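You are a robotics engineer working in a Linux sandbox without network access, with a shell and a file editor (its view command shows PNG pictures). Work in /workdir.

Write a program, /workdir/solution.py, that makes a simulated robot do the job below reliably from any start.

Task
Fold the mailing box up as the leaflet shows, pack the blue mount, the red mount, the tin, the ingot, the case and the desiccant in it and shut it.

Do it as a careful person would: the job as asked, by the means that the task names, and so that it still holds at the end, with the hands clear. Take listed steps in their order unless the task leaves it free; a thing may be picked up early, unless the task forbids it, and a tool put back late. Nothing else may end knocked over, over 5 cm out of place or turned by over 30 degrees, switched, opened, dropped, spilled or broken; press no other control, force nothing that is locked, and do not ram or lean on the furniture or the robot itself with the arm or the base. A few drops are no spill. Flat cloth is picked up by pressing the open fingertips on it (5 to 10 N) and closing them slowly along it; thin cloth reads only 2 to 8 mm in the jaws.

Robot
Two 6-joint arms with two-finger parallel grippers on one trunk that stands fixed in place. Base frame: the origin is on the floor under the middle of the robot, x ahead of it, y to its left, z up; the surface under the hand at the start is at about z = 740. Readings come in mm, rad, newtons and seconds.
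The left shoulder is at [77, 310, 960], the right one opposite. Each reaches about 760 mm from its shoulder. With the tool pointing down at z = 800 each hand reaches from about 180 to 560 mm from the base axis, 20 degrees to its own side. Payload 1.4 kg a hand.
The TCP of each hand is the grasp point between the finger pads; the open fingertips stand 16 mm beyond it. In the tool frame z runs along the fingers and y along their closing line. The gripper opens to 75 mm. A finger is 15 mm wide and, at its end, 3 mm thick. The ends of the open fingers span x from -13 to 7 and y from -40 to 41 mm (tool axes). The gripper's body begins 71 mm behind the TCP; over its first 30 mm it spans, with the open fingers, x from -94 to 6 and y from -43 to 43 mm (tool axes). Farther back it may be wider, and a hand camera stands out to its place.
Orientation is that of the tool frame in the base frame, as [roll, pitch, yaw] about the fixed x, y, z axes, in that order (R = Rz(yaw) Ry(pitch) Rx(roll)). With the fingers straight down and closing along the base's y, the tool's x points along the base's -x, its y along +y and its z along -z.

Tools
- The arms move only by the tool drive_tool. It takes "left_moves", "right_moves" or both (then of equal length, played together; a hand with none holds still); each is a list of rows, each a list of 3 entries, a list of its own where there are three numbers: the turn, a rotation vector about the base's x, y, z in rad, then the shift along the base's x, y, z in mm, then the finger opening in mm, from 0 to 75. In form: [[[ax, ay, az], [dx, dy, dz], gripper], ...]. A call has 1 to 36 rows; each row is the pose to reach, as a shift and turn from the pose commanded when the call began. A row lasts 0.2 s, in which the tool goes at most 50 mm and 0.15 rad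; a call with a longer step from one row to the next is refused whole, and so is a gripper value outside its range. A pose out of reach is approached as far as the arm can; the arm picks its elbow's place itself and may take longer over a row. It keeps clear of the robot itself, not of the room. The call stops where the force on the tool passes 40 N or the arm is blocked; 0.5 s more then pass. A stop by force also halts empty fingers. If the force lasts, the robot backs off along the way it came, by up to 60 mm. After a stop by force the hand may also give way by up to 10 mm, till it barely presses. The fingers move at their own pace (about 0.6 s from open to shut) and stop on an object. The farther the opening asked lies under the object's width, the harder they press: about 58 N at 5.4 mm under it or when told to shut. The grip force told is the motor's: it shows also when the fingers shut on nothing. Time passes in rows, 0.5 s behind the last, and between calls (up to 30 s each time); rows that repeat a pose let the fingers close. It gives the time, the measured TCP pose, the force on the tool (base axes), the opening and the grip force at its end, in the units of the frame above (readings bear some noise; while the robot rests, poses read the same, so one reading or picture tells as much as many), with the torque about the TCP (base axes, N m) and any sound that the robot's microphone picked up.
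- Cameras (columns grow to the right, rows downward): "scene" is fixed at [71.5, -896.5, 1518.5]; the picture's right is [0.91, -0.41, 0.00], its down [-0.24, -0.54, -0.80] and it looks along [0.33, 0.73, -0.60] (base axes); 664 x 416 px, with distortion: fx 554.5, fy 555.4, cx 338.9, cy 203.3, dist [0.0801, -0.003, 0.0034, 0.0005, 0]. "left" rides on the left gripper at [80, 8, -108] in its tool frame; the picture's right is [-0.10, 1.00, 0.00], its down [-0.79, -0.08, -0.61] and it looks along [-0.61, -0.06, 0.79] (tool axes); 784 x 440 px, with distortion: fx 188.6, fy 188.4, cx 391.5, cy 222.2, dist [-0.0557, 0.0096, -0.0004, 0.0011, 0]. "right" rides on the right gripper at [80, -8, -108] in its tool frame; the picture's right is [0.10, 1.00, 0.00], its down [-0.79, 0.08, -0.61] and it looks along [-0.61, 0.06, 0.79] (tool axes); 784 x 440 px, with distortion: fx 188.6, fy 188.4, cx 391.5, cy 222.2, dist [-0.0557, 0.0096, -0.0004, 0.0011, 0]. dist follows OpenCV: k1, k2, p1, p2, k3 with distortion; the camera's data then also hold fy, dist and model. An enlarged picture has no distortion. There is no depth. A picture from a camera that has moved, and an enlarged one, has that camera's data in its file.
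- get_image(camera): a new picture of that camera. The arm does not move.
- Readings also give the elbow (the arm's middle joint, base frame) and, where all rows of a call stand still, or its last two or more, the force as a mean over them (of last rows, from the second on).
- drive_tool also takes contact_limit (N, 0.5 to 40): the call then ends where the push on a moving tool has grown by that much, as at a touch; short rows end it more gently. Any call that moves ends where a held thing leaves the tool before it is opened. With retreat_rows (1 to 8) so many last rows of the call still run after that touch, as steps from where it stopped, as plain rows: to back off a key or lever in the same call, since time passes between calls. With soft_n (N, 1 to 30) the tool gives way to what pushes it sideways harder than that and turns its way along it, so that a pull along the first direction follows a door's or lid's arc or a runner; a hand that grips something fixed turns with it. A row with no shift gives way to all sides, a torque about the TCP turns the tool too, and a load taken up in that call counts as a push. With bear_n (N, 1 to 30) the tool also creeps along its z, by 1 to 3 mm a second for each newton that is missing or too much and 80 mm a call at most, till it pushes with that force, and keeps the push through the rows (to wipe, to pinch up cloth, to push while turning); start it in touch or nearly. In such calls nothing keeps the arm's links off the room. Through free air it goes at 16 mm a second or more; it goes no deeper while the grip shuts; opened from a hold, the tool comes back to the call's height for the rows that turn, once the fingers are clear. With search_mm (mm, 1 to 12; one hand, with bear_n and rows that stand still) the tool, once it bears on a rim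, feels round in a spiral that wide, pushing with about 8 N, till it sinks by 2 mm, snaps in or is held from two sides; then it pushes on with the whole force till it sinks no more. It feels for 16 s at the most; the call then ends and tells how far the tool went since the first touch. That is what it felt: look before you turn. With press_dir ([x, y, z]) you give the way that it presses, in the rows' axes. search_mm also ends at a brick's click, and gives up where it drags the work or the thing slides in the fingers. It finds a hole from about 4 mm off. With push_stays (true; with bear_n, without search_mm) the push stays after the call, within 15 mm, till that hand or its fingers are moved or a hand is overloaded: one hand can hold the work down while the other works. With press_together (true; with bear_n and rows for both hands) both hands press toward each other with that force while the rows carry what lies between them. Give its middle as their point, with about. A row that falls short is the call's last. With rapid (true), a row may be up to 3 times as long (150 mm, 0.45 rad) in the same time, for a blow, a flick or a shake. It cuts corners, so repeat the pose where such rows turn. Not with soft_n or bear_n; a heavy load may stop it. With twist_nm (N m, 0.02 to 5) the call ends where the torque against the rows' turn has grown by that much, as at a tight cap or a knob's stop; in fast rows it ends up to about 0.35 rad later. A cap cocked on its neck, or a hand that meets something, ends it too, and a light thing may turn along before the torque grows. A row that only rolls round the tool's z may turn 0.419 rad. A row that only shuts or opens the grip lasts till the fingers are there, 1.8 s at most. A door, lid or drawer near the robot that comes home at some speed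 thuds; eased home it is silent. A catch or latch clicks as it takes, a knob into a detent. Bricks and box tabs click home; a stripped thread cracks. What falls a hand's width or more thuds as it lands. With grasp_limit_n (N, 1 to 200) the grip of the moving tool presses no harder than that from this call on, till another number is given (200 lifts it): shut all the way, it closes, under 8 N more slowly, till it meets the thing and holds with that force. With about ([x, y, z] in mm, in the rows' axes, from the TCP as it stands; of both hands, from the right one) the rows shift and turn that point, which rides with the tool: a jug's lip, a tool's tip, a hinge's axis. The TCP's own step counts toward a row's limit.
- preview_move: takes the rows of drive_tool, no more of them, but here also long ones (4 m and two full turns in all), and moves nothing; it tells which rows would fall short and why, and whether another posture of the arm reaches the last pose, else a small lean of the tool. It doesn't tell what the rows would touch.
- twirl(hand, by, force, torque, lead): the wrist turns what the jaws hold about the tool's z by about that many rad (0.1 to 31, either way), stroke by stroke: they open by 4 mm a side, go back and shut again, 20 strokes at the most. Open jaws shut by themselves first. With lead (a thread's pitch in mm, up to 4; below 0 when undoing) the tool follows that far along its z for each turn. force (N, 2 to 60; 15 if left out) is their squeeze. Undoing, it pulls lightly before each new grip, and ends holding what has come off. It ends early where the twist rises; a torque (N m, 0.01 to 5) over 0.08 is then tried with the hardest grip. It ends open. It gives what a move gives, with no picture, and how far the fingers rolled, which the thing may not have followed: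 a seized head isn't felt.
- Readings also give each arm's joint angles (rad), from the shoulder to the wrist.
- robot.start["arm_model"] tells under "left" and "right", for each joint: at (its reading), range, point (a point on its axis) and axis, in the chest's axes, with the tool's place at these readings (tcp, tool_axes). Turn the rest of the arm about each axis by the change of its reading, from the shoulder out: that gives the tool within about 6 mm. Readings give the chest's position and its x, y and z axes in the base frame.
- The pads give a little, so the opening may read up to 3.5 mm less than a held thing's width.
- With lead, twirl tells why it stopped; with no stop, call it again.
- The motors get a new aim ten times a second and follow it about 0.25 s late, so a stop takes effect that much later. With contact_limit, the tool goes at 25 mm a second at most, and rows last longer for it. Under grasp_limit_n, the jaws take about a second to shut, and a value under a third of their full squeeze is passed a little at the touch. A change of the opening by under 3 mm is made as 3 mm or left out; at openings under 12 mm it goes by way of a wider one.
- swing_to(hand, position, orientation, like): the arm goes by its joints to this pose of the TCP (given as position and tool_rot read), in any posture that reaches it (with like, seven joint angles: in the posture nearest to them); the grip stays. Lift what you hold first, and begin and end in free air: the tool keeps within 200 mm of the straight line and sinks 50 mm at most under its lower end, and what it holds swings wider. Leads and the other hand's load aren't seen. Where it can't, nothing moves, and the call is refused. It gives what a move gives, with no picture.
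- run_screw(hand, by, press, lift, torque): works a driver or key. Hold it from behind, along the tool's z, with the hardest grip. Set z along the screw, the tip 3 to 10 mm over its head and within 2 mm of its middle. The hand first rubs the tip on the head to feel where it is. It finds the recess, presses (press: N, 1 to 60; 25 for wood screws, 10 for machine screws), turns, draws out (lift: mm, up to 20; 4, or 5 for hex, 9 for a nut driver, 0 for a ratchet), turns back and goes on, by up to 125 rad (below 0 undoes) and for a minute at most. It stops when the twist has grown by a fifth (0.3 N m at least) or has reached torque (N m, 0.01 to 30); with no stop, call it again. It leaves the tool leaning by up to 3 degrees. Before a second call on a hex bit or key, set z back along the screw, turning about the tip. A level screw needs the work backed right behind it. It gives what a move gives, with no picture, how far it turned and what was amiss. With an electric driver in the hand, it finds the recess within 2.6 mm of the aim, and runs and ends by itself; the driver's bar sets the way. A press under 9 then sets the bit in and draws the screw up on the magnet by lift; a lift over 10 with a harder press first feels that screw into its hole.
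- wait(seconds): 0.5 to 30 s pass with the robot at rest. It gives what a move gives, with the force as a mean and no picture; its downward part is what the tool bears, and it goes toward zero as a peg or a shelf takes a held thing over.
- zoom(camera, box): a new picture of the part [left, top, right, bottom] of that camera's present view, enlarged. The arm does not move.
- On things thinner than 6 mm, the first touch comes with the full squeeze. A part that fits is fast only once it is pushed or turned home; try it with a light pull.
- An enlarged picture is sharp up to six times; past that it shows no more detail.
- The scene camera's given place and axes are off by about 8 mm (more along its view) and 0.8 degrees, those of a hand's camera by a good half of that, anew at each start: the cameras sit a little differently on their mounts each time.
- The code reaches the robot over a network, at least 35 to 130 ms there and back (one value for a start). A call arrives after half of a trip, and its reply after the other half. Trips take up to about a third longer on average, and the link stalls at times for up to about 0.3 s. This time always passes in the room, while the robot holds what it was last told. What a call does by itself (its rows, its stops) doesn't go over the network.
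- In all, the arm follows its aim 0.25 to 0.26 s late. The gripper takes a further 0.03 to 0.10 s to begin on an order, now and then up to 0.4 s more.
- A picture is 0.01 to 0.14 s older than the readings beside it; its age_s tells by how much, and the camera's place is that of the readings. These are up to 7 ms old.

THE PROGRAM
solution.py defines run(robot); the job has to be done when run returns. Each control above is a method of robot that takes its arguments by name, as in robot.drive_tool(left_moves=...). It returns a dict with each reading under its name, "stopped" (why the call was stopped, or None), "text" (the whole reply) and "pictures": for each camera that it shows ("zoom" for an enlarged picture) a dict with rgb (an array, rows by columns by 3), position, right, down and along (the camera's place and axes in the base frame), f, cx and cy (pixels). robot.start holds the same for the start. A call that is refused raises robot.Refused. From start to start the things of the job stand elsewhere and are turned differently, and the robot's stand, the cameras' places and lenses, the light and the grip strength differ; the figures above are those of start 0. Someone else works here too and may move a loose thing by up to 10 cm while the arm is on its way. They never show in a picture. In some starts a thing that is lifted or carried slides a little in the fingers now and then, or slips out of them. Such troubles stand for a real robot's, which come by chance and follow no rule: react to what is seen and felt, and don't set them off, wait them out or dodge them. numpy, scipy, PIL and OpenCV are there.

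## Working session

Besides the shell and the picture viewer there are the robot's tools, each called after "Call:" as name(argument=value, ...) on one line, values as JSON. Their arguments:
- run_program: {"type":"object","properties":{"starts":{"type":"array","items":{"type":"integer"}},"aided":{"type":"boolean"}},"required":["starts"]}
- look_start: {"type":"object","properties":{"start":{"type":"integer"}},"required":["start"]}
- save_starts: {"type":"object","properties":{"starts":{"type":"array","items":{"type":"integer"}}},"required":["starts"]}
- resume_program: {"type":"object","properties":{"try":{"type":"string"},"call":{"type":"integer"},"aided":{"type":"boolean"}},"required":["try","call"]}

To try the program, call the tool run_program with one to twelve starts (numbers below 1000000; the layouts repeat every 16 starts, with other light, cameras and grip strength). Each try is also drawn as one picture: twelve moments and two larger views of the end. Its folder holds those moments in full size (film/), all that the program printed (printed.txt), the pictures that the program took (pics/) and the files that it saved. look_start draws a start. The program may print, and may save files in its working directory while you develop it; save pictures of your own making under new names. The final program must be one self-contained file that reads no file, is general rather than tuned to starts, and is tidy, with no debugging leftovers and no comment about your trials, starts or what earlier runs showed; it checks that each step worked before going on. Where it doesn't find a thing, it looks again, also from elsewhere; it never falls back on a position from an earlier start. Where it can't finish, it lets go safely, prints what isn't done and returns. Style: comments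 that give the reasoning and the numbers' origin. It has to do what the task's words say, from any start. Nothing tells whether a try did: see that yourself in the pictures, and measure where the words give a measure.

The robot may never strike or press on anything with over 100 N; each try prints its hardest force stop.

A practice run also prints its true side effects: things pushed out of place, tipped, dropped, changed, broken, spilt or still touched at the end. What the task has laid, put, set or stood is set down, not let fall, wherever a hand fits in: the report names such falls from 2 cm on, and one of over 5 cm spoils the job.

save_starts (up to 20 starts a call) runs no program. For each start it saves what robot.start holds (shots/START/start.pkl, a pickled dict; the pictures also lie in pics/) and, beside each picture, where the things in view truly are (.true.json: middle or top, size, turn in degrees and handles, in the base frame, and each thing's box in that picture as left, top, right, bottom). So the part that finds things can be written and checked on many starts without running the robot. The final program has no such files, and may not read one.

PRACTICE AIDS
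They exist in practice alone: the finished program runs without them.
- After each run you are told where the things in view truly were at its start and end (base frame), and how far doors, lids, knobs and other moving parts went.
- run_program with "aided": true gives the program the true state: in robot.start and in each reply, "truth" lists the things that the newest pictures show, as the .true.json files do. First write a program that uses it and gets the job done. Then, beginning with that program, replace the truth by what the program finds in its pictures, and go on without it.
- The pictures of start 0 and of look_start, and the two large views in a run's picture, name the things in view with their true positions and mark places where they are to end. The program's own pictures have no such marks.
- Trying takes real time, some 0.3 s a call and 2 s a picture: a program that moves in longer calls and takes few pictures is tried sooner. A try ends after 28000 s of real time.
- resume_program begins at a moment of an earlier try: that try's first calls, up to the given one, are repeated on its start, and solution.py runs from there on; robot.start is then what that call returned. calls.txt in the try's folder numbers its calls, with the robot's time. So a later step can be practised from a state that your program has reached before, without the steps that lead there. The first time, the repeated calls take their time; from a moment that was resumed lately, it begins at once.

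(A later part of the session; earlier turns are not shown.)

```bash
cd /workdir && cat src/c_sight.py; cat dev/lg.sh dev/mv.sh dev/ed.py dev/off.py tmp/w1.py
```

```text
# ---------------------------------------------------------------- seeing

def grid(xs, ys, z):
    return np.stack(np.meshgrid(xs, ys, [z], indexing='ij'), -1)[:, :, 0]


class View:
    """A picture with the pose of its camera."""

    def __init__(self, picture, pose):
        self.pose = pose
        self.focal = np.array([picture['f'], picture.get('fy', picture['f'])])
        self.centre = np.array([picture['cx'], picture['cy']])
        self.lens = picture.get('dist', np.zeros(5))
        self.rgb = cv2.GaussianBlur(picture['rgb'].astype(np.float32), (0, 0), 0.7)
        red, green, blue = np.moveaxis(self.rgb, 2, 0)
        # The light's colour differs, so the wood sets the scale: of what is seen of the table's
        # middle, it is the part with the least blue.
        colours = self.sample(self.rgb, grid(np.arange(340, 560, 5), np.arange(-270, 520, 5), TABLE))
        colours = colours[colours[..., 0] > 45]
        self.wood = np.array([150.0, 113, 82])
        if len(colours) > 200:
            blueness = colours[:, 2] / colours[:, 0]
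            self.wood = np.median(colours[blueness < 1.22 * np.percentile(blueness, 12)], 0)
        # Paleness is 0 on wood and on cut edges, and about 1 on well lit card.
        self.pale = (blue - self.wood[2] / self.wood[0] * red) / (0.45 * self.wood[0])
        # The hands are dark and grey; edges near them don't count.
        dark = ((self.rgb.max(2) < 0.48 * self.wood[0]) & (self.pale > 0.3 * red / self.wood[0])
                & (np.maximum(green, blue) < 1.4 * red + 6)).astype(np.uint8)
        self.dark = cv2.dilate(cv2.morphologyEx(dark, cv2.MORPH_OPEN, np.ones((5, 5))), np.ones((7, 7)))
        # 1 where it looks like card, -1 where like wood, else 0.
        self.card = np.clip(self.pale / (red + 8) * self.wood[0] * 4 - 1.2, -1, 1) * (self.dark == 0)

    def project(self, points):
        """Pixels of points, and whether they are in the picture."""
        local = (points - self.pose[:3, 3]) @ self.pose[:3, :3]
        depth = np.maximum(local[..., 2], 1.0)
        x, y = local[..., 0] / depth, local[..., 1] / depth
        k1, k2, p1, p2, k3 = self.lens
        r2 = np.minimum(x * x + y * y, 25)
        gain = 1 + r2 * (k1 + r2 * (k2 + r2 * k3))
        pixels = self.centre + self.focal * np.stack([x * gain + 2 * p1 * x * y + p2 * (r2 + 2 * x * x),
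                                                      y * gain + 2 * p2 * x * y + p1 * (r2 + 2 * y * y)], -1)
        inside = (pixels > 3).all(-1) & (pixels < np.array(self.rgb.shape[1::-1]) - 4).all(-1)
        return pixels, inside & (local[..., 2] > 20) & (r2 < 5)

    def sample(self, image, points):
        """The values of an image at points of the room; 0 outside the picture."""
        pixels, inside = self.project(points)
        column, row = np.moveaxis(np.where(inside[..., None], pixels + 0.5, 0).astype(int), -1, 0)
        return (image[row, column].T * inside.T).T

    def plan(self, points):
        """The colours at a grid of points of the room, and where they can be seen."""
        pixels, inside = self.project(points)
        pixels = pixels.astype(np.float32)
        clear = cv2.remap(self.dark, pixels, None, cv2.INTER_NEAREST) == 0
        return cv2.remap(self.rgb, pixels, None, cv2.INTER_LINEAR), inside & clear

    def steps(self, points, out, along, reach):
        """Looks across each edge for the step from pale to brown, up to `reach` pixels off.

        Gives each edge's pixel and outward direction, the step's offset and height, and whether
        the place can be seen at all.
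        """
        pixels, inside = self.project(points)
        way = self.project(points + along)[0] - pixels
        across = unit(np.c_[way[:, 1], -way[:, 0]] + 1e-9)
        across *= np.sign(((self.project(points + out)[0] - pixels) * across).sum(1))[:, None]
        offsets = np.arange(-reach - 1.5, reach + 1.6, 0.5)
        line = (pixels[:, None] + offsets[:, None] * across[:, None]).astype(np.float32)
        pale = cv2.remap(self.pale, line[..., 0], line[..., 1], cv2.INTER_LINEAR, borderMode=cv2.BORDER_REPLICATE)
        clear = cv2.remap(self.dark, line[..., 0], line[..., 1], cv2.INTER_NEAREST)[:, 2:-2] == 0
        drop, offsets = (pale[:, :-4] - pale[:, 4:]) * clear, offsets[2:-2]
        best = 1 + (drop * (1 - 0.5 * (offsets / (reach + 1)) ** 2))[:, 1:-1].argmax(1)
        a, b, c = (drop[np.arange(len(best)), best + i] for i in (-1, 0, 1))
        peak = offsets[best] + 0.25 * np.clip((a - c) / np.minimum(a - 2 * b + c, -1e-6), -1, 1)
        return pixels, across, peak, b, inside & clear[:, len(offsets) // 2]


STEP = 0.1  # the least drop of paleness over two pixels that counts as an edge


def evidence(views, box, chosen=slice(None), reach=1.5):
    """How many rim points lie on an edge of the pictures, and how many should."""
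    found = expected = 0
    for view in views:
        points, out, along, _ = box.edges(view.pose[:3, 3], chosen)
        if len(points):
            *_, height, visible = view.steps(points, out, along, reach)
            found += np.clip(height[visible] / STEP - 0.5, 0, 1).sum()
            expected += visible.sum()
    return found, expected


def refine(views, box, doubt, camera_doubt, reaches, chosen=slice(None)):
    """Moves the box, its hinges and the cameras till the rim points lie on the pictures' edges.

    `doubt` is the standard deviation of x, y, yaw and each hinge, `camera_doubt` that of a
    camera's turn and shift. Gives the covariance of these and of each camera's six numbers.
    """
    first = 3 + len(HINGES)
    prior = np.r_[doubt, np.tile(np.repeat(camera_doubt, 3), len(views))] ** -2.0
    moved = np.zeros(len(prior))
    for reach in reaches:
        frames, rows, misses = box.frames()[1:], [np.zeros((0, len(prior)))], [[]]
        pivots = np.array([apply(M, PANELS[name].hinge) for M, name in zip(frames, HINGES)])
        axes = np.array([M[:3, :3] @ PANELS[name].axis for M, name in zip(frames, HINGES)])
        for i, view in enumerate(views):
            eye, R = view.pose[:3, 3], view.pose[:3, :3]
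            points, out, along, panel = box.edges(eye, chosen)
            if not len(points):
                continue
            pixels, across, offset, height, visible = view.steps(points, out, along, reach)
            # How many pixels an edge moves outward when its point moves by 1 mm along each axis.
            slope = np.column_stack([((view.project(points + 0.1 * axis)[0] - pixels) * across).sum(1) * 10
                                     for axis in (X, Y, Z)])
            J = np.zeros((len(points), len(prior)))
            J[:, :2] = slope[:, :2]
            J[:, 2] = np.radians((np.cross(Z, points - box.pose[:3, 3]) * slope).sum(1))
            swings = np.cross(axes, points[:, None] - pivots)
            J[:, 3:first] = np.radians((swings * slope[:, None]).sum(2)) * MOVED_BY[panel]
            J[:, first + 6 * i:first + 6 * i + 6] = -np.c_[np.radians(np.cross(points - eye, slope) @ R), slope @ R]
            rows.append(J[visible & (height > STEP)])
            misses.append(offset[visible & (height > STEP)])
        J, miss, step = np.vstack(rows), np.concatenate(misses), np.zeros(len(prior))
        # Neighbouring points err alike, so each counts as if it were good to 1 pixel only.
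        for scale in np.geomspace(reach, max(0.5, reach / 5), 5):
            weight = 1 / (1 + ((miss - J @ step) / scale) ** 2)
            knowledge = (J.T * weight) @ J + np.diag(prior)
            step = np.linalg.solve(knowledge, (J.T * weight) @ miss - prior * moved)
        moved += step
        box.pose = on_table(*(box.place + step[:3]))
        for name, change in zip(HINGES, step[3:first]):
            box.angles[name] += change
        for view, six in zip(views, step[first:].reshape(-1, 6)):
            view.pose = view.pose @ nudge(six)
    return np.linalg.inv(knowledge)


def search(views, box, reach, swing, mm, degrees, chosen=slice(None)):
    """Tries poses round the present one for that with most card inside its rim and wood outside."""
    shifts = np.array(list(itertools.product(np.arange(-reach, reach + 1, mm), repeat=2)))
    yaws = np.arange(-swing, swing + 0.1, degrees)
    score = np.zeros((len(yaws), len(shifts)))
    for view in views:
        eye = view.pose[:3, 3]
        points, out, _, _ = box.edges(eye, np.arange(len(RIM))[chosen][::3])
        sight = unit(points - eye)
        out = unit(out - sight * (out * sight).sum(1)[:, None])
        free = np.isinf(box.hits(eye, points + 1.2 * mm * out).min(0))
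        for sign in (-1, 1):
            spots = (points + sign * 1.2 * mm * out)[free]
            for i, yaw in enumerate(yaws):
                turned = apply(about(box.pose[:3, 3], turn(Z, yaw)), spots)
                score[i] -= sign * view.sample(view.card, turned + np.c_[shifts, 0 * shifts[:, 0]][:, None]).sum(1)
    i, j = np.unravel_index(score.argmax(), score.shape)
    box.pose = on_table(*(box.place + [*shifts[j], yaws[i]]))
#!/bin/bash
# lg.sh RUN [from-step] [width]
for r in /workdir/runs/$1*; do echo "== $(basename $r)"; grep -v '\]     ' $r/log.txt | sed -n "/STEP ${2:-}/,\$p" | sed 's/look:[0-9]*[a-z_<>]* //; s/np.float64//g; s/ 0\.[0-9]s$//; s/array//g; s/  */ /g' | cut -c1-${3:-190}; done
#!/bin/bash
awk -v a=$2 -v b=$3 '{n=substr($1,2)+0} n>=a&&n<=b' /workdir/runs/$1/log.txt | grep '\]     ' | sed 's/  */ /g; s/<stand_up//; s/<act//; s/stops so far.*//' | cut -c1-${4:-150}
def sub(p,*pairs):
    p='/workdir/src/'+p if '/' not in p else p
    s=open(p).read()
    for a,b in zip(pairs[::2],pairs[1::2]):
        assert s.count(a)==1,(p,a,s.count(a))
        s=s.replace(a,b)
    open(p,'w').write(s)
def cut(p,a,b,new):
    """replaces from the start of a up to the start of b (None: the end)"""
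    p='/workdir/src/'+p if '/' not in p else p
    s=open(p).read();assert s.count(a)==1,(a,s.count(a));i=s.index(a);j=len(s) if b is None else s.index(b,i+1)
    open(p,'w').write(s[:i]+new+s[j:])
import sys,glob,pickle,json
sys.path.insert(0,'/workdir/dev')
import main
from main import *
from draw import *
np.set_printoptions(precision=1,suppress=True,linewidth=200)
def ck(run,name): return pickle.load(open(sorted(glob.glob(f'/workdir/runs/{run}/ck_{name}*.pkl'))[-1],'rb'))
def pic(f):
    p=json.load(open(f[:-4]+'.json'));p['rgb']=cv2.imread(f)[...,::-1];return p
def view_of(arm,f):
    p=pic(f);M=camera_pose(p)@inv(arm.mount);e=arm.errors;arm.errors=0*e;q,m=arm.solve(M);arm.errors=e
    return View(p,arm.eye(q))
import sys;sys.path.insert(0,'/workdir/dev')
from off import *
job=ck('069_start7','fold_back_ears')[0];arm=job.left
def path(B,name,beta,s,flip,along,out,ths):
    q=None;worst=0;mm=99;Q=[];W=[]
    for th in ths:
        P=B@folded(name,{'back wall':beta,name:th})@pinch(name,along,out,s,flip)
        q,m=arm.solve(P,q);worst=max(worst,m);mm=min(mm,arm.margin(q));Q.append(np.degrees(q));W.append(apply(P,(0,0,-185)))
    return worst,mm,np.array(Q),np.array(W)
print(np.degrees(arm.low),np.degrees(arm.high))
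for name in ('far wing','near wing'):
  for bx,by,yaw in ((400,135,0),(370,100,0),(400,50,0),(370,100,20),(440,100,-15)):
    res=[]
    for beta in (30,45,60):
      for s in (50,60,70):
        for flip in (1,-1):
            w,mm,Q,W=path(on_table(bx,by,yaw),name,beta,s,flip,48,26,np.linspace(0,155,12))
            if w<3: res.append(f'b{beta} s{s} f{flip} m{mm:.0f} wx{W[:,0].min():.0f}')
    print(name,(bx,by,yaw),res)
```

```bash
cd /workdir && df -h . | tail -1 && du -sh runs && bash dev/mv.sh 069_start7 293 344 170 | cut -c1-150
```

```text
/dev/vda        252G  4.9G   77G   6% /
3.4G	runs
[294 546s] hold:1415 l tip [-1.1 48.7 77.8] lag [-1.1 -1.3 -1.5] o 0.0 F [-5.3, -1.3, 0.5] m 43 
[295 547s] hold:1415 l tip [ 1.1 50. 20.7] lag [ 1.1 -0. 2.7] o 0.0 F [-2.6, -0.7, 2.1] m 53 
[296 549s] hold:1416 l tip [-0. 53.4 1.6] lag [-0. 3.4 -1.4] o 0.0 F [-1.2, 0.0, 19.7] m 56 
[297 552s] roll_front_wall:1522 r tip [ 3.4 -213.8 83.4] lag [ 3.3 -2.1 4. ] o 4.4 F [3.9, 0.7, 2.5] m 64 
[298 552s] film {'front wall': 25.0, 'wall top': 1.3, 'near side': 85.0, 'near back ear': -6.9, 'far side': 83.5, 'far back ear': -10.2} [391.0, 142.0
[299 553s] roll_front_wall:1522 r tip [ 1.8 -212.7 24.5] lag [ 1.7 -0.9 3.5] o 4.4 F [-0.2, 0.3, 2.3] m 63 
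[300 553s] film {'front wall': 25.0, 'wall top': 1.3, 'near side': 85.0, 'near back ear': -6.9, 'far side': 83.5, 'far back ear': -10.2} [391.0, 142.0
[301 557s] follow:1519<roll_front_wall r tip [ 1.8 -104.8 71. ] lag [1.5 5. 0.5] o 35.4 F [-2.4, -4.4, -0.7] m 43 
[302 557s] film {'front wall': 85.4, 'wall top': 5.6, 'inner wall': 4.5, 'near side': 84.1, 'near front ear': 88.9, 'near back ear': -6.9, 'far front 
[303 560s] follow:1519<roll_front_wall r tip [ 2.1 -92.4 71.5] lag [ 1.9 9.2 -2.1] o 35.0 F [-1.6, -6.7, -0.5] m 38 
[304 560s] film {'front wall': 91.6, 'wall top': 10.3, 'inner wall': 7.2, 'near side': 83.7, 'near front ear': 103.9, 'near back ear': -6.9, 'far fron
[305 561s] follow:1519<roll_front_wall r tip [ 1.8 -91.1 71.8] lag [ 1.6 3.4 -0.3] o 35.0 F [-1.2, -7.6, 2.9] m 36 
[306 561s] film {'front wall': 92.1, 'wall top': 11.3, 'inner wall': 7.9, 'near side': 83.5, 'near front ear': 107.9, 'near back ear': -6.9, 'far fron
[307 563s] follow:1519<roll_front_wall r tip [ 1.3 -88.4 70.5] lag [ 1.1 -2.7 3.3] o 35.2 F [-1.1, -6.8, 5.6] m 34 
[308 563s] film {'front wall': 92.4, 'wall top': 15.3, 'inner wall': 11.0, 'near side': 83.5, 'near front ear': 112.4, 'near back ear': -6.9, 'far fro
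[309 565s] follow:1519<roll_front_wall r tip [ 1.1 -83.6 66.6] lag [ 0.9 -5.9 7. ] o 35.4 F [0.4, -3.7, 8.4] m 33 
[310 565s] film {'front wall': 92.4, 'wall top': 29.1, 'inner wall': 11.5, 'near side': 83.5, 'near front ear': 113.1, 'near back ear': -6.9, 'far fro
[311 567s] follow:1519<roll_front_wall r tip [ 1.2 -78.1 54.1] lag [ 1. -6.6 4.6] o 35.5 F [-1.3, -3.5, 6.8] m 34 
[312 567s] film {'front wall': 91.5, 'wall top': 62.4, 'inner wall': 11.6, 'near side': 83.5, 'near front ear': 102.8, 'near back ear': -6.9, 'far fro
[313 569s] follow:1519<roll_front_wall r tip [ 0.7 -81.2 55.1] lag [ 0.7 -7.2 5.1] o 38.8 F [-0.9, -1.7, 8.5] m 26 
[314 569s] film {'front wall': 91.0, 'wall top': 64.1, 'inner wall': 11.7, 'near side': 83.6, 'near front ear': 102.1, 'near back ear': -6.9, 'far fro
[315 570s] follow:1519<roll_front_wall r tip [ 0.2 -81.1 40.8] lag [ 0.2 -8.1 -4.2] o 38.6 F [2.0, 1.7, 9.6] m 27 
[316 570s] film {'front wall': 90.7, 'wall top': 98.8, 'inner wall': 13.6, 'near side': 91.3, 'near front ear': 94.1, 'near back ear': -6.9, 'far fron
[317 572s] follow:1519<roll_front_wall r tip [ 0.4 -80.5 35. ] lag [ 0.4 -7.9 -3. ] o 35.7 F [0.0, -1.9, 12.2] m 28 
[318 572s] film {'front wall': 90.7, 'wall top': 99.0, 'inner wall': 30.5, 'near side': 91.3, 'near front ear': 93.1, 'near back ear': -6.9, 'far fron
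[319 574s] follow:1519<roll_front_wall r tip [ -2.5 -75.3 5. ] lag [ -2.5 -1.8 -23. ] o 31.6 F [-1.1, -0.1, 5.9] m 33 
[320 574s] film {'front wall': 90.4, 'wall top': 98.2, 'inner wall': 57.7, 'near side': 91.3, 'near front ear': 91.6, 'near back ear': -6.9, 'far fron
[321 577s] roll_front_wall:1532 r tip [ -3.9 -80.3 1.6] lag [-3.9 2.7 -4.4] o 9.2 F [-0.5, 1.2, 5.3] m 36 
[322 577s] film {'front wall': 89.8, 'wall top': 74.6, 'inner wall': 105.6, 'near side': 88.6, 'near front ear': 89.6, 'near back ear': -6.9, 'far fro
[323 578s] roll_front_wall:1533 r tip [ -4.2 -86.7 1.5] lag [-4.2 -3.7 -4.5] o 25.2 F [2.0, 1.7, 4.7] m 35 
[324 578s] film {'front wall': 89.6, 'wall top': 77.5, 'inner wall': 101.4, 'near side': 88.6, 'near front ear': 89.6, 'near back ear': -6.9, 'far fro
[325 580s] roll_front_wall:1534 r tip [ -1.3 -80.4 79. ] lag [-1.3 2.7 -1. ] o 25.2 F [-6.0, -6.9, -0.6] m 24 
[326 580s] film {'front wall': 89.5, 'wall top': 78.6, 'inner wall': 100.4, 'near side': 88.6, 'near front ear': 89.6, 'near back ear': -6.9, 'far fro
[327 581s] unhold:1420 l tip [-0.1 52. 29.5] lag [-0.1 -1. -2.4] o 0.0 F [6.5, 0.6, -3.6] m 51 
[328 582s] rest:873 l tip [-1.8 52.9 76.2] lag [-1.7 -0. -3.2] o 0.0 F [-0.5, -0.4, -1.2] m 43 
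[329 585s] rest:873 l tip [-64.3 309.8 206.6] lag [ 1.5 -2.1 -3.4] o 74.6 F [1.1, 1.6, -2.1] m 11 
[330 589s] press_wall_top:1540 r tip [ 1.3 -85.7 77.2] lag [ 1.3 -3.7 -2.2] o 50.2 F [5.7, 6.6, 1.1] m 29 
[331 589s] film {'front wall': 89.5, 'wall top': 78.8, 'inner wall': 100.2, 'near side': 88.6, 'near front ear': 89.6, 'far side': 88.6, 'far front ea
[332 590s] press_wall_top:1540 r tip [ 3.5 -83.5 67.6] lag [ 3.5 -1.5 5.6] o 50.2 F [0.9, 0.0, 1.7] m 32 
[333 590s] film {'front wall': 89.5, 'wall top': 78.8, 'inner wall': 100.2, 'near side': 88.6, 'near front ear': 89.6, 'far side': 88.6, 'far front ea
[334 593s] press_wall_top:1541 r tip [ -5.9 -85. 46.6] lag [-5.9 -2.9 -5.4] o 50.0 F [0.6, -2.9, 18.4] m 33 heard: click, click
[335 593s] film {'front wall': 89.5, 'wall top': 80.5, 'inner wall': 98.5, 'near side': 88.7, 'near front ear': 89.6, 'far side': 88.7, 'far front ear
[336 595s] press_wall_top:1542 r tip [ -1. -85.2 82.2] lag [-1. -3.2 -4.8] o 50.2 F [3.4, 3.8, -1.8] m 27 
[337 595s] film {'front wall': 89.5, 'wall top': 80.5, 'inner wall': 98.5, 'near side': 88.7, 'near front ear': 89.6, 'far side': 88.7, 'far front ear
[338 599s] rest:873 r tip [ -74.7 -436.4 208.5] lag [ 2.1 1.7 -1.5] o 75.0 F [0.8, -1.1, -1.6] m 16 
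[339 604s] look:887<repeat l tip [100.5 19.4 113.1] lag [0.6 0.8 3.1] o 74.6 F [-6.6, 4.3, -0.3] m 38 
[342 610s] look:890<repeat l tip [ 49.2 15.9 184.3] lag [-0.8 -3.3 -0.7] o 74.6 F [-1.7, 0.1, -1.4] m 15 
```

```bash
cd /workdir && bash dev/mv.sh 071_start14 373 410 170 | cut -c1-150; bash dev/lg.sh 072
```

```text
[374 675s] hold:1423 l tip [-1.2 49.6 79.1] lag [-1.2 -0.4 -1.5] o 0.0 F [5.5, -0.3, -0.4] m 45 
[375 676s] hold:1423 l tip [-0.5 49.5 20.1] lag [-0.5 -0.5 2.1] o 0.0 F [-1.3, -0.4, 1.5] m 54 
[376 679s] hold:1424 l tip [-2.4 53.3 0.4] lag [-2.4 3.3 -2.6] o 0.0 F [-3.0, -1.1, 16.8] m 56 
[377 681s] roll_front_wall:1530 r tip [ 2.5 -215. 83.9] lag [ 2.4 -3.3 3.4] o 5.0 F [4.5, 0.3, 0.3] m 60 
[378 681s] film {'front wall': 25.4, 'wall top': 1.3, 'near side': 85.1, 'near back ear': -7.5, 'far side': 82.0} [400.0, 136.0, 741.0] 1.0
[379 683s] roll_front_wall:1530 r tip [ 2.4 -215. 22.9] lag [ 2.2 -3.3 1.9] o 5.0 F [-1.3, -0.8, 2.9] m 61 
[380 683s] film {'front wall': 25.4, 'wall top': 1.3, 'near side': 85.1, 'near back ear': -7.5, 'far side': 82.0} [400.0, 136.0, 741.0] 1.0
[381 687s] follow:1527<roll_front_wall r tip [ 3.1 -105.5 71.8] lag [2.8 4.4 1.2] o 35.6 F [-1.6, -3.7, -0.4] m 40 
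[382 687s] film {'front wall': 85.5, 'wall top': 5.5, 'inner wall': 4.4, 'near side': 84.2, 'near front ear': 88.9, 'near back ear': -7.5, 'far front 
[383 689s] follow:1527<roll_front_wall r tip [ 2.1 -93.2 72.3] lag [ 1.9 8.5 -1.3] o 35.3 F [-2.2, -6.5, -0.3] m 35 
[384 689s] film {'front wall': 92.0, 'wall top': 10.4, 'inner wall': 7.2, 'near side': 83.8, 'near front ear': 107.8, 'near back ear': -7.5, 'far fron
[385 691s] follow:1527<roll_front_wall r tip [ 2.2 -91. 72.9] lag [2. 3.5 0.8] o 35.3 F [2.8, -2.0, 3.9] m 33 
[386 691s] film {'front wall': 92.4, 'wall top': 11.9, 'inner wall': 8.3, 'near side': 83.6, 'near front ear': 114.6, 'near back ear': -7.5, 'far fron
[387 692s] follow:1527<roll_front_wall r tip [ 1.9 -89.1 71.1] lag [ 1.7 -3.4 3.9] o 35.3 F [-0.4, -4.8, 6.7] m 31 
[388 692s] film {'front wall': 92.9, 'wall top': 14.9, 'inner wall': 10.7, 'near side': 82.8, 'near front ear': 118.6, 'near back ear': -7.5, 'far fro
[389 694s] follow:1527<roll_front_wall r tip [ 1.4 -85.9 66.9] lag [ 1.2 -8.2 7.2] o 35.6 F [-1.7, -4.9, 8.8] m 30 
[390 694s] film {'front wall': 93.3, 'wall top': 26.0, 'inner wall': 11.3, 'near side': 81.6, 'near front ear': 119.0, 'near back ear': -7.5, 'far fro
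[391 696s] follow:1527<roll_front_wall r tip [ 3.2 -79.6 55.8] lag [ 3. -8. 6.2] o 35.6 F [-0.1, -1.8, 8.4] m 31 
[392 696s] film {'front wall': 92.8, 'wall top': 60.8, 'inner wall': 11.3, 'near side': 81.4, 'near front ear': 109.3, 'near back ear': -7.5, 'far fro
[393 698s] follow:1527<roll_front_wall r tip [ 2.8 -82.8 56.5] lag [ 2.8 -8.8 6.5] o 38.9 F [-0.9, -1.1, 8.2] m 23 
[394 698s] film {'front wall': 92.5, 'wall top': 61.9, 'inner wall': 11.3, 'near side': 81.6, 'near front ear': 109.0, 'near back ear': -7.5, 'far fro
[395 700s] follow:1527<roll_front_wall r tip [ 2.9 -82.3 54.3] lag [ 2.9 -9.3 9.3] o 38.9 F [-1.5, -1.2, 13.4] m 23 
[396 700s] film {'front wall': 92.1, 'wall top': 67.2, 'inner wall': 11.2, 'near side': 83.3, 'near front ear': 109.9, 'near back ear': -7.5, 'far fro
[397 702s] follow:1527<roll_front_wall r tip [ 2. -80.3 51.1] lag [ 2. -7.8 13.1] o 35.6 F [1.9, 0.8, 17.6] m 24 
[398 702s] film {'front wall': 91.4, 'wall top': 73.9, 'inner wall': 11.3, 'near side': 85.7, 'near front ear': 109.8, 'near back ear': -7.5, 'far fro
[399 703s] follow:1527<roll_front_wall r tip [ 1.7 -78.3 45.3] lag [ 1.7 -4.7 17.3] o 32.7 F [-3.0, -4.3, 19.2] m 25 
[400 703s] film {'front wall': 91.2, 'wall top': 88.0, 'inner wall': 11.3, 'near side': 91.6, 'near front ear': 107.9, 'near back ear': -7.5, 'far fro
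[401 704s] follow:1527<roll_front_wall r tip [ 1.5 -75.5 45. ] lag [ 1.5 -0. 27. ] o 28.4 F [-3.1, -4.1, 17.8] m 27 
[402 704s] film {'front wall': 91.2, 'wall top': 88.1, 'inner wall': 11.2, 'near side': 91.6, 'near front ear': 107.7, 'near back ear': -7.5, 'far fro
[403 707s] roll_front_wall:1540 r tip [ 1.6 -76.4 47. ] lag [ 1.6 6.6 40.9] o 9.2 F [-2.3, -3.3, 19.1] m 30 
[404 707s] film {'front wall': 90.7, 'wall top': 93.2, 'inner wall': 3.5, 'near side': 91.6, 'near front ear': 96.6, 'near back ear': -7.5, 'far front
[405 708s] roll_front_wall:1541 r tip [ 5.3 -73.2 35. ] lag [ 5.3 9.8 29. ] o 25.4 F [-1.9, -2.3, 13.5] m 32 
[406 708s] film {'front wall': 90.6, 'wall top': 98.9, 'inner wall': 26.3, 'near side': 90.4, 'near front ear': 92.0, 'near back ear': -7.5, 'far fron
[407 709s] roll_front_wall:1542 r tip [ -2.6 -84.2 75.2] lag [-2.6 -1.2 -4.7] o 25.1 F [-5.6, -6.0, -1.9] m 21 
[408 709s] film {'front wall': 68.1, 'wall top': 62.2, 'inner wall': 10.8, 'near side': 85.1, 'near front ear': 86.4, 'near back ear': -7.5, 'far fron
[409 711s] unhold:1428 l tip [-6.6 53.8 28.6] lag [-3.8 -0.2 -1.8] o 0.0 F [0.8, 0.4, -2.2] m 53 
[410 712s] rest:873 l tip [-2.6 53.6 78.7] lag [ 0.2 -0.3 -1.9] o 0.0 F [5.6, 0.5, -1.0] m 44 
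== 072_start7
[344 611s] STEP fold_back_ears cpu 0
[371 656s] LOOK True [394.8 132.6 -1.5] moved [-4.7 -5.9 -1.9] err [10.8 -3.4 -0.5] ev [293.5 315. ] {'near front ear': (84, 89.6), 'near back ear': (81, 83.9), 'far front ear': (83, 89.6)}
[398 695s] LOOK True [401.5 127.7 0.3] moved [ 6.8 -4.9 1.8] err [10.5 -4.3 0.3] ev [294.6 317. ] {'near front ear': (84, 89.6), 'far front ear': (83, 89.6), 'far back ear': (84, 84.9)}
[398 695s] STEP fold_back_wall cpu 2
[399 698s] LETGO a pose is out of the left arm's reach act:1621 grab:1406 approach:859
[414 714s] LOOK True [400.7 129.3 0.4] moved [-0.8 1.6 0.1] err [ 9.7 -2.7 0.4] ev [744.7 803. ] {'back wall': (-1, -0.0), 'near front ear': (84, 89.6), 'far front ear': (83, 89.6)} 1.7s
[415 718s] LETGO a pose is out of the left arm's reach act:1621 grab:1406 approach:859
[430 734s] LOOK True [400.1 129.3 0.4] moved [-0.6 -0. -0. ] err [ 9.1 -2.7 0.4] ev [708.1 761. ] {'back wall': (-1, -0.0), 'near front ear': (84, 89.6), 'near back ear': (81, 83.8), 'far fr
[439 756s] LETGO a pose is out of the left arm's reach act:1624
[459 778s] LOOK True [399.1 133. 0.6] moved [-1. 3.7 0.2] err [ 9.1 -3. -0.4] ev [697.8 782. ] {'back wall': (32, 33.1), 'near front ear': (84, 89.6), 'near back ear': (80, 83.4), 'far front
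[459 778s] STEP fold_wings cpu 8
[473 797s] LOOK True [408. 75.1 1.3] moved [3. 5.1 1.3] err [11. -2.9 0.3] ev [293.2 313. ] {'near front ear': (84, 89.6), 'near back ear': (80, 85.2), 'far front ear': (83, 89.6)}
[502 839s] LOOK True [409.7 74.1 1.5] moved [ 1.8 -1. 0.2] err [ 8.7 -3.9 -0.5] ev [742.9 798. ] {'back wall': (31, 32.6), 'near wing': (57, 56.7), 'near front ear': (84, 89.6), 'near back e
[516 858s] LOOK True [405.7 41.5 13.4] moved [0.7 1.5 0.4] err [ 9.7 -4.5 -0.6] ev [312.5 328. ] {'near front ear': (84, 89.6), 'near back ear': (80, 85.3), 'far front ear': (83, 89.6)}
[545 894s] LOOK True [411.5 43.1 14.8] moved [5.8 1.6 1.4] err [ 9.5 -3.9 -0.2] ev [712.9 808. ] {'back wall': (28, 30.1), 'near wing': (89, 88.5), 'near front ear': (84, 89.6), 'near back e
[575 934s] LOOK True [410.9 42.7 14.5] moved [-0.7 -0.4 -0.3] err [ 9.9 -3.3 -0.5] ev [675. 764.] {'back wall': (28, 29.3), 'near front ear': (84, 89.6), 'near back ear': (80, 84.7), 'far wi
[605 983s] LOOK True [409.5 40. 13.7] moved [-1.4 -2.7 -0.8] err [ 9.5 -3. -0.3] ev [637.7 736. ] {'back wall': (26, 28.0), 'near front ear': (84, 89.6), 'near back ear': (79, 84.4), 'far wi
[605 983s] STEP fold_flap cpu 19
[634 1024s] LOOK True [412.5 39.4 13.7] moved [ 3. -0.6 0. ] err [ 9.5 -2.6 -0.3] ev [717.9 814. ] {'back wall': (27, 28.2), 'flap': (160, 52.6), 'near front ear': (84, 89.6), 'near back ear
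[634 1024s] STEP pack cpu 22
[634 1024s] DONE
```

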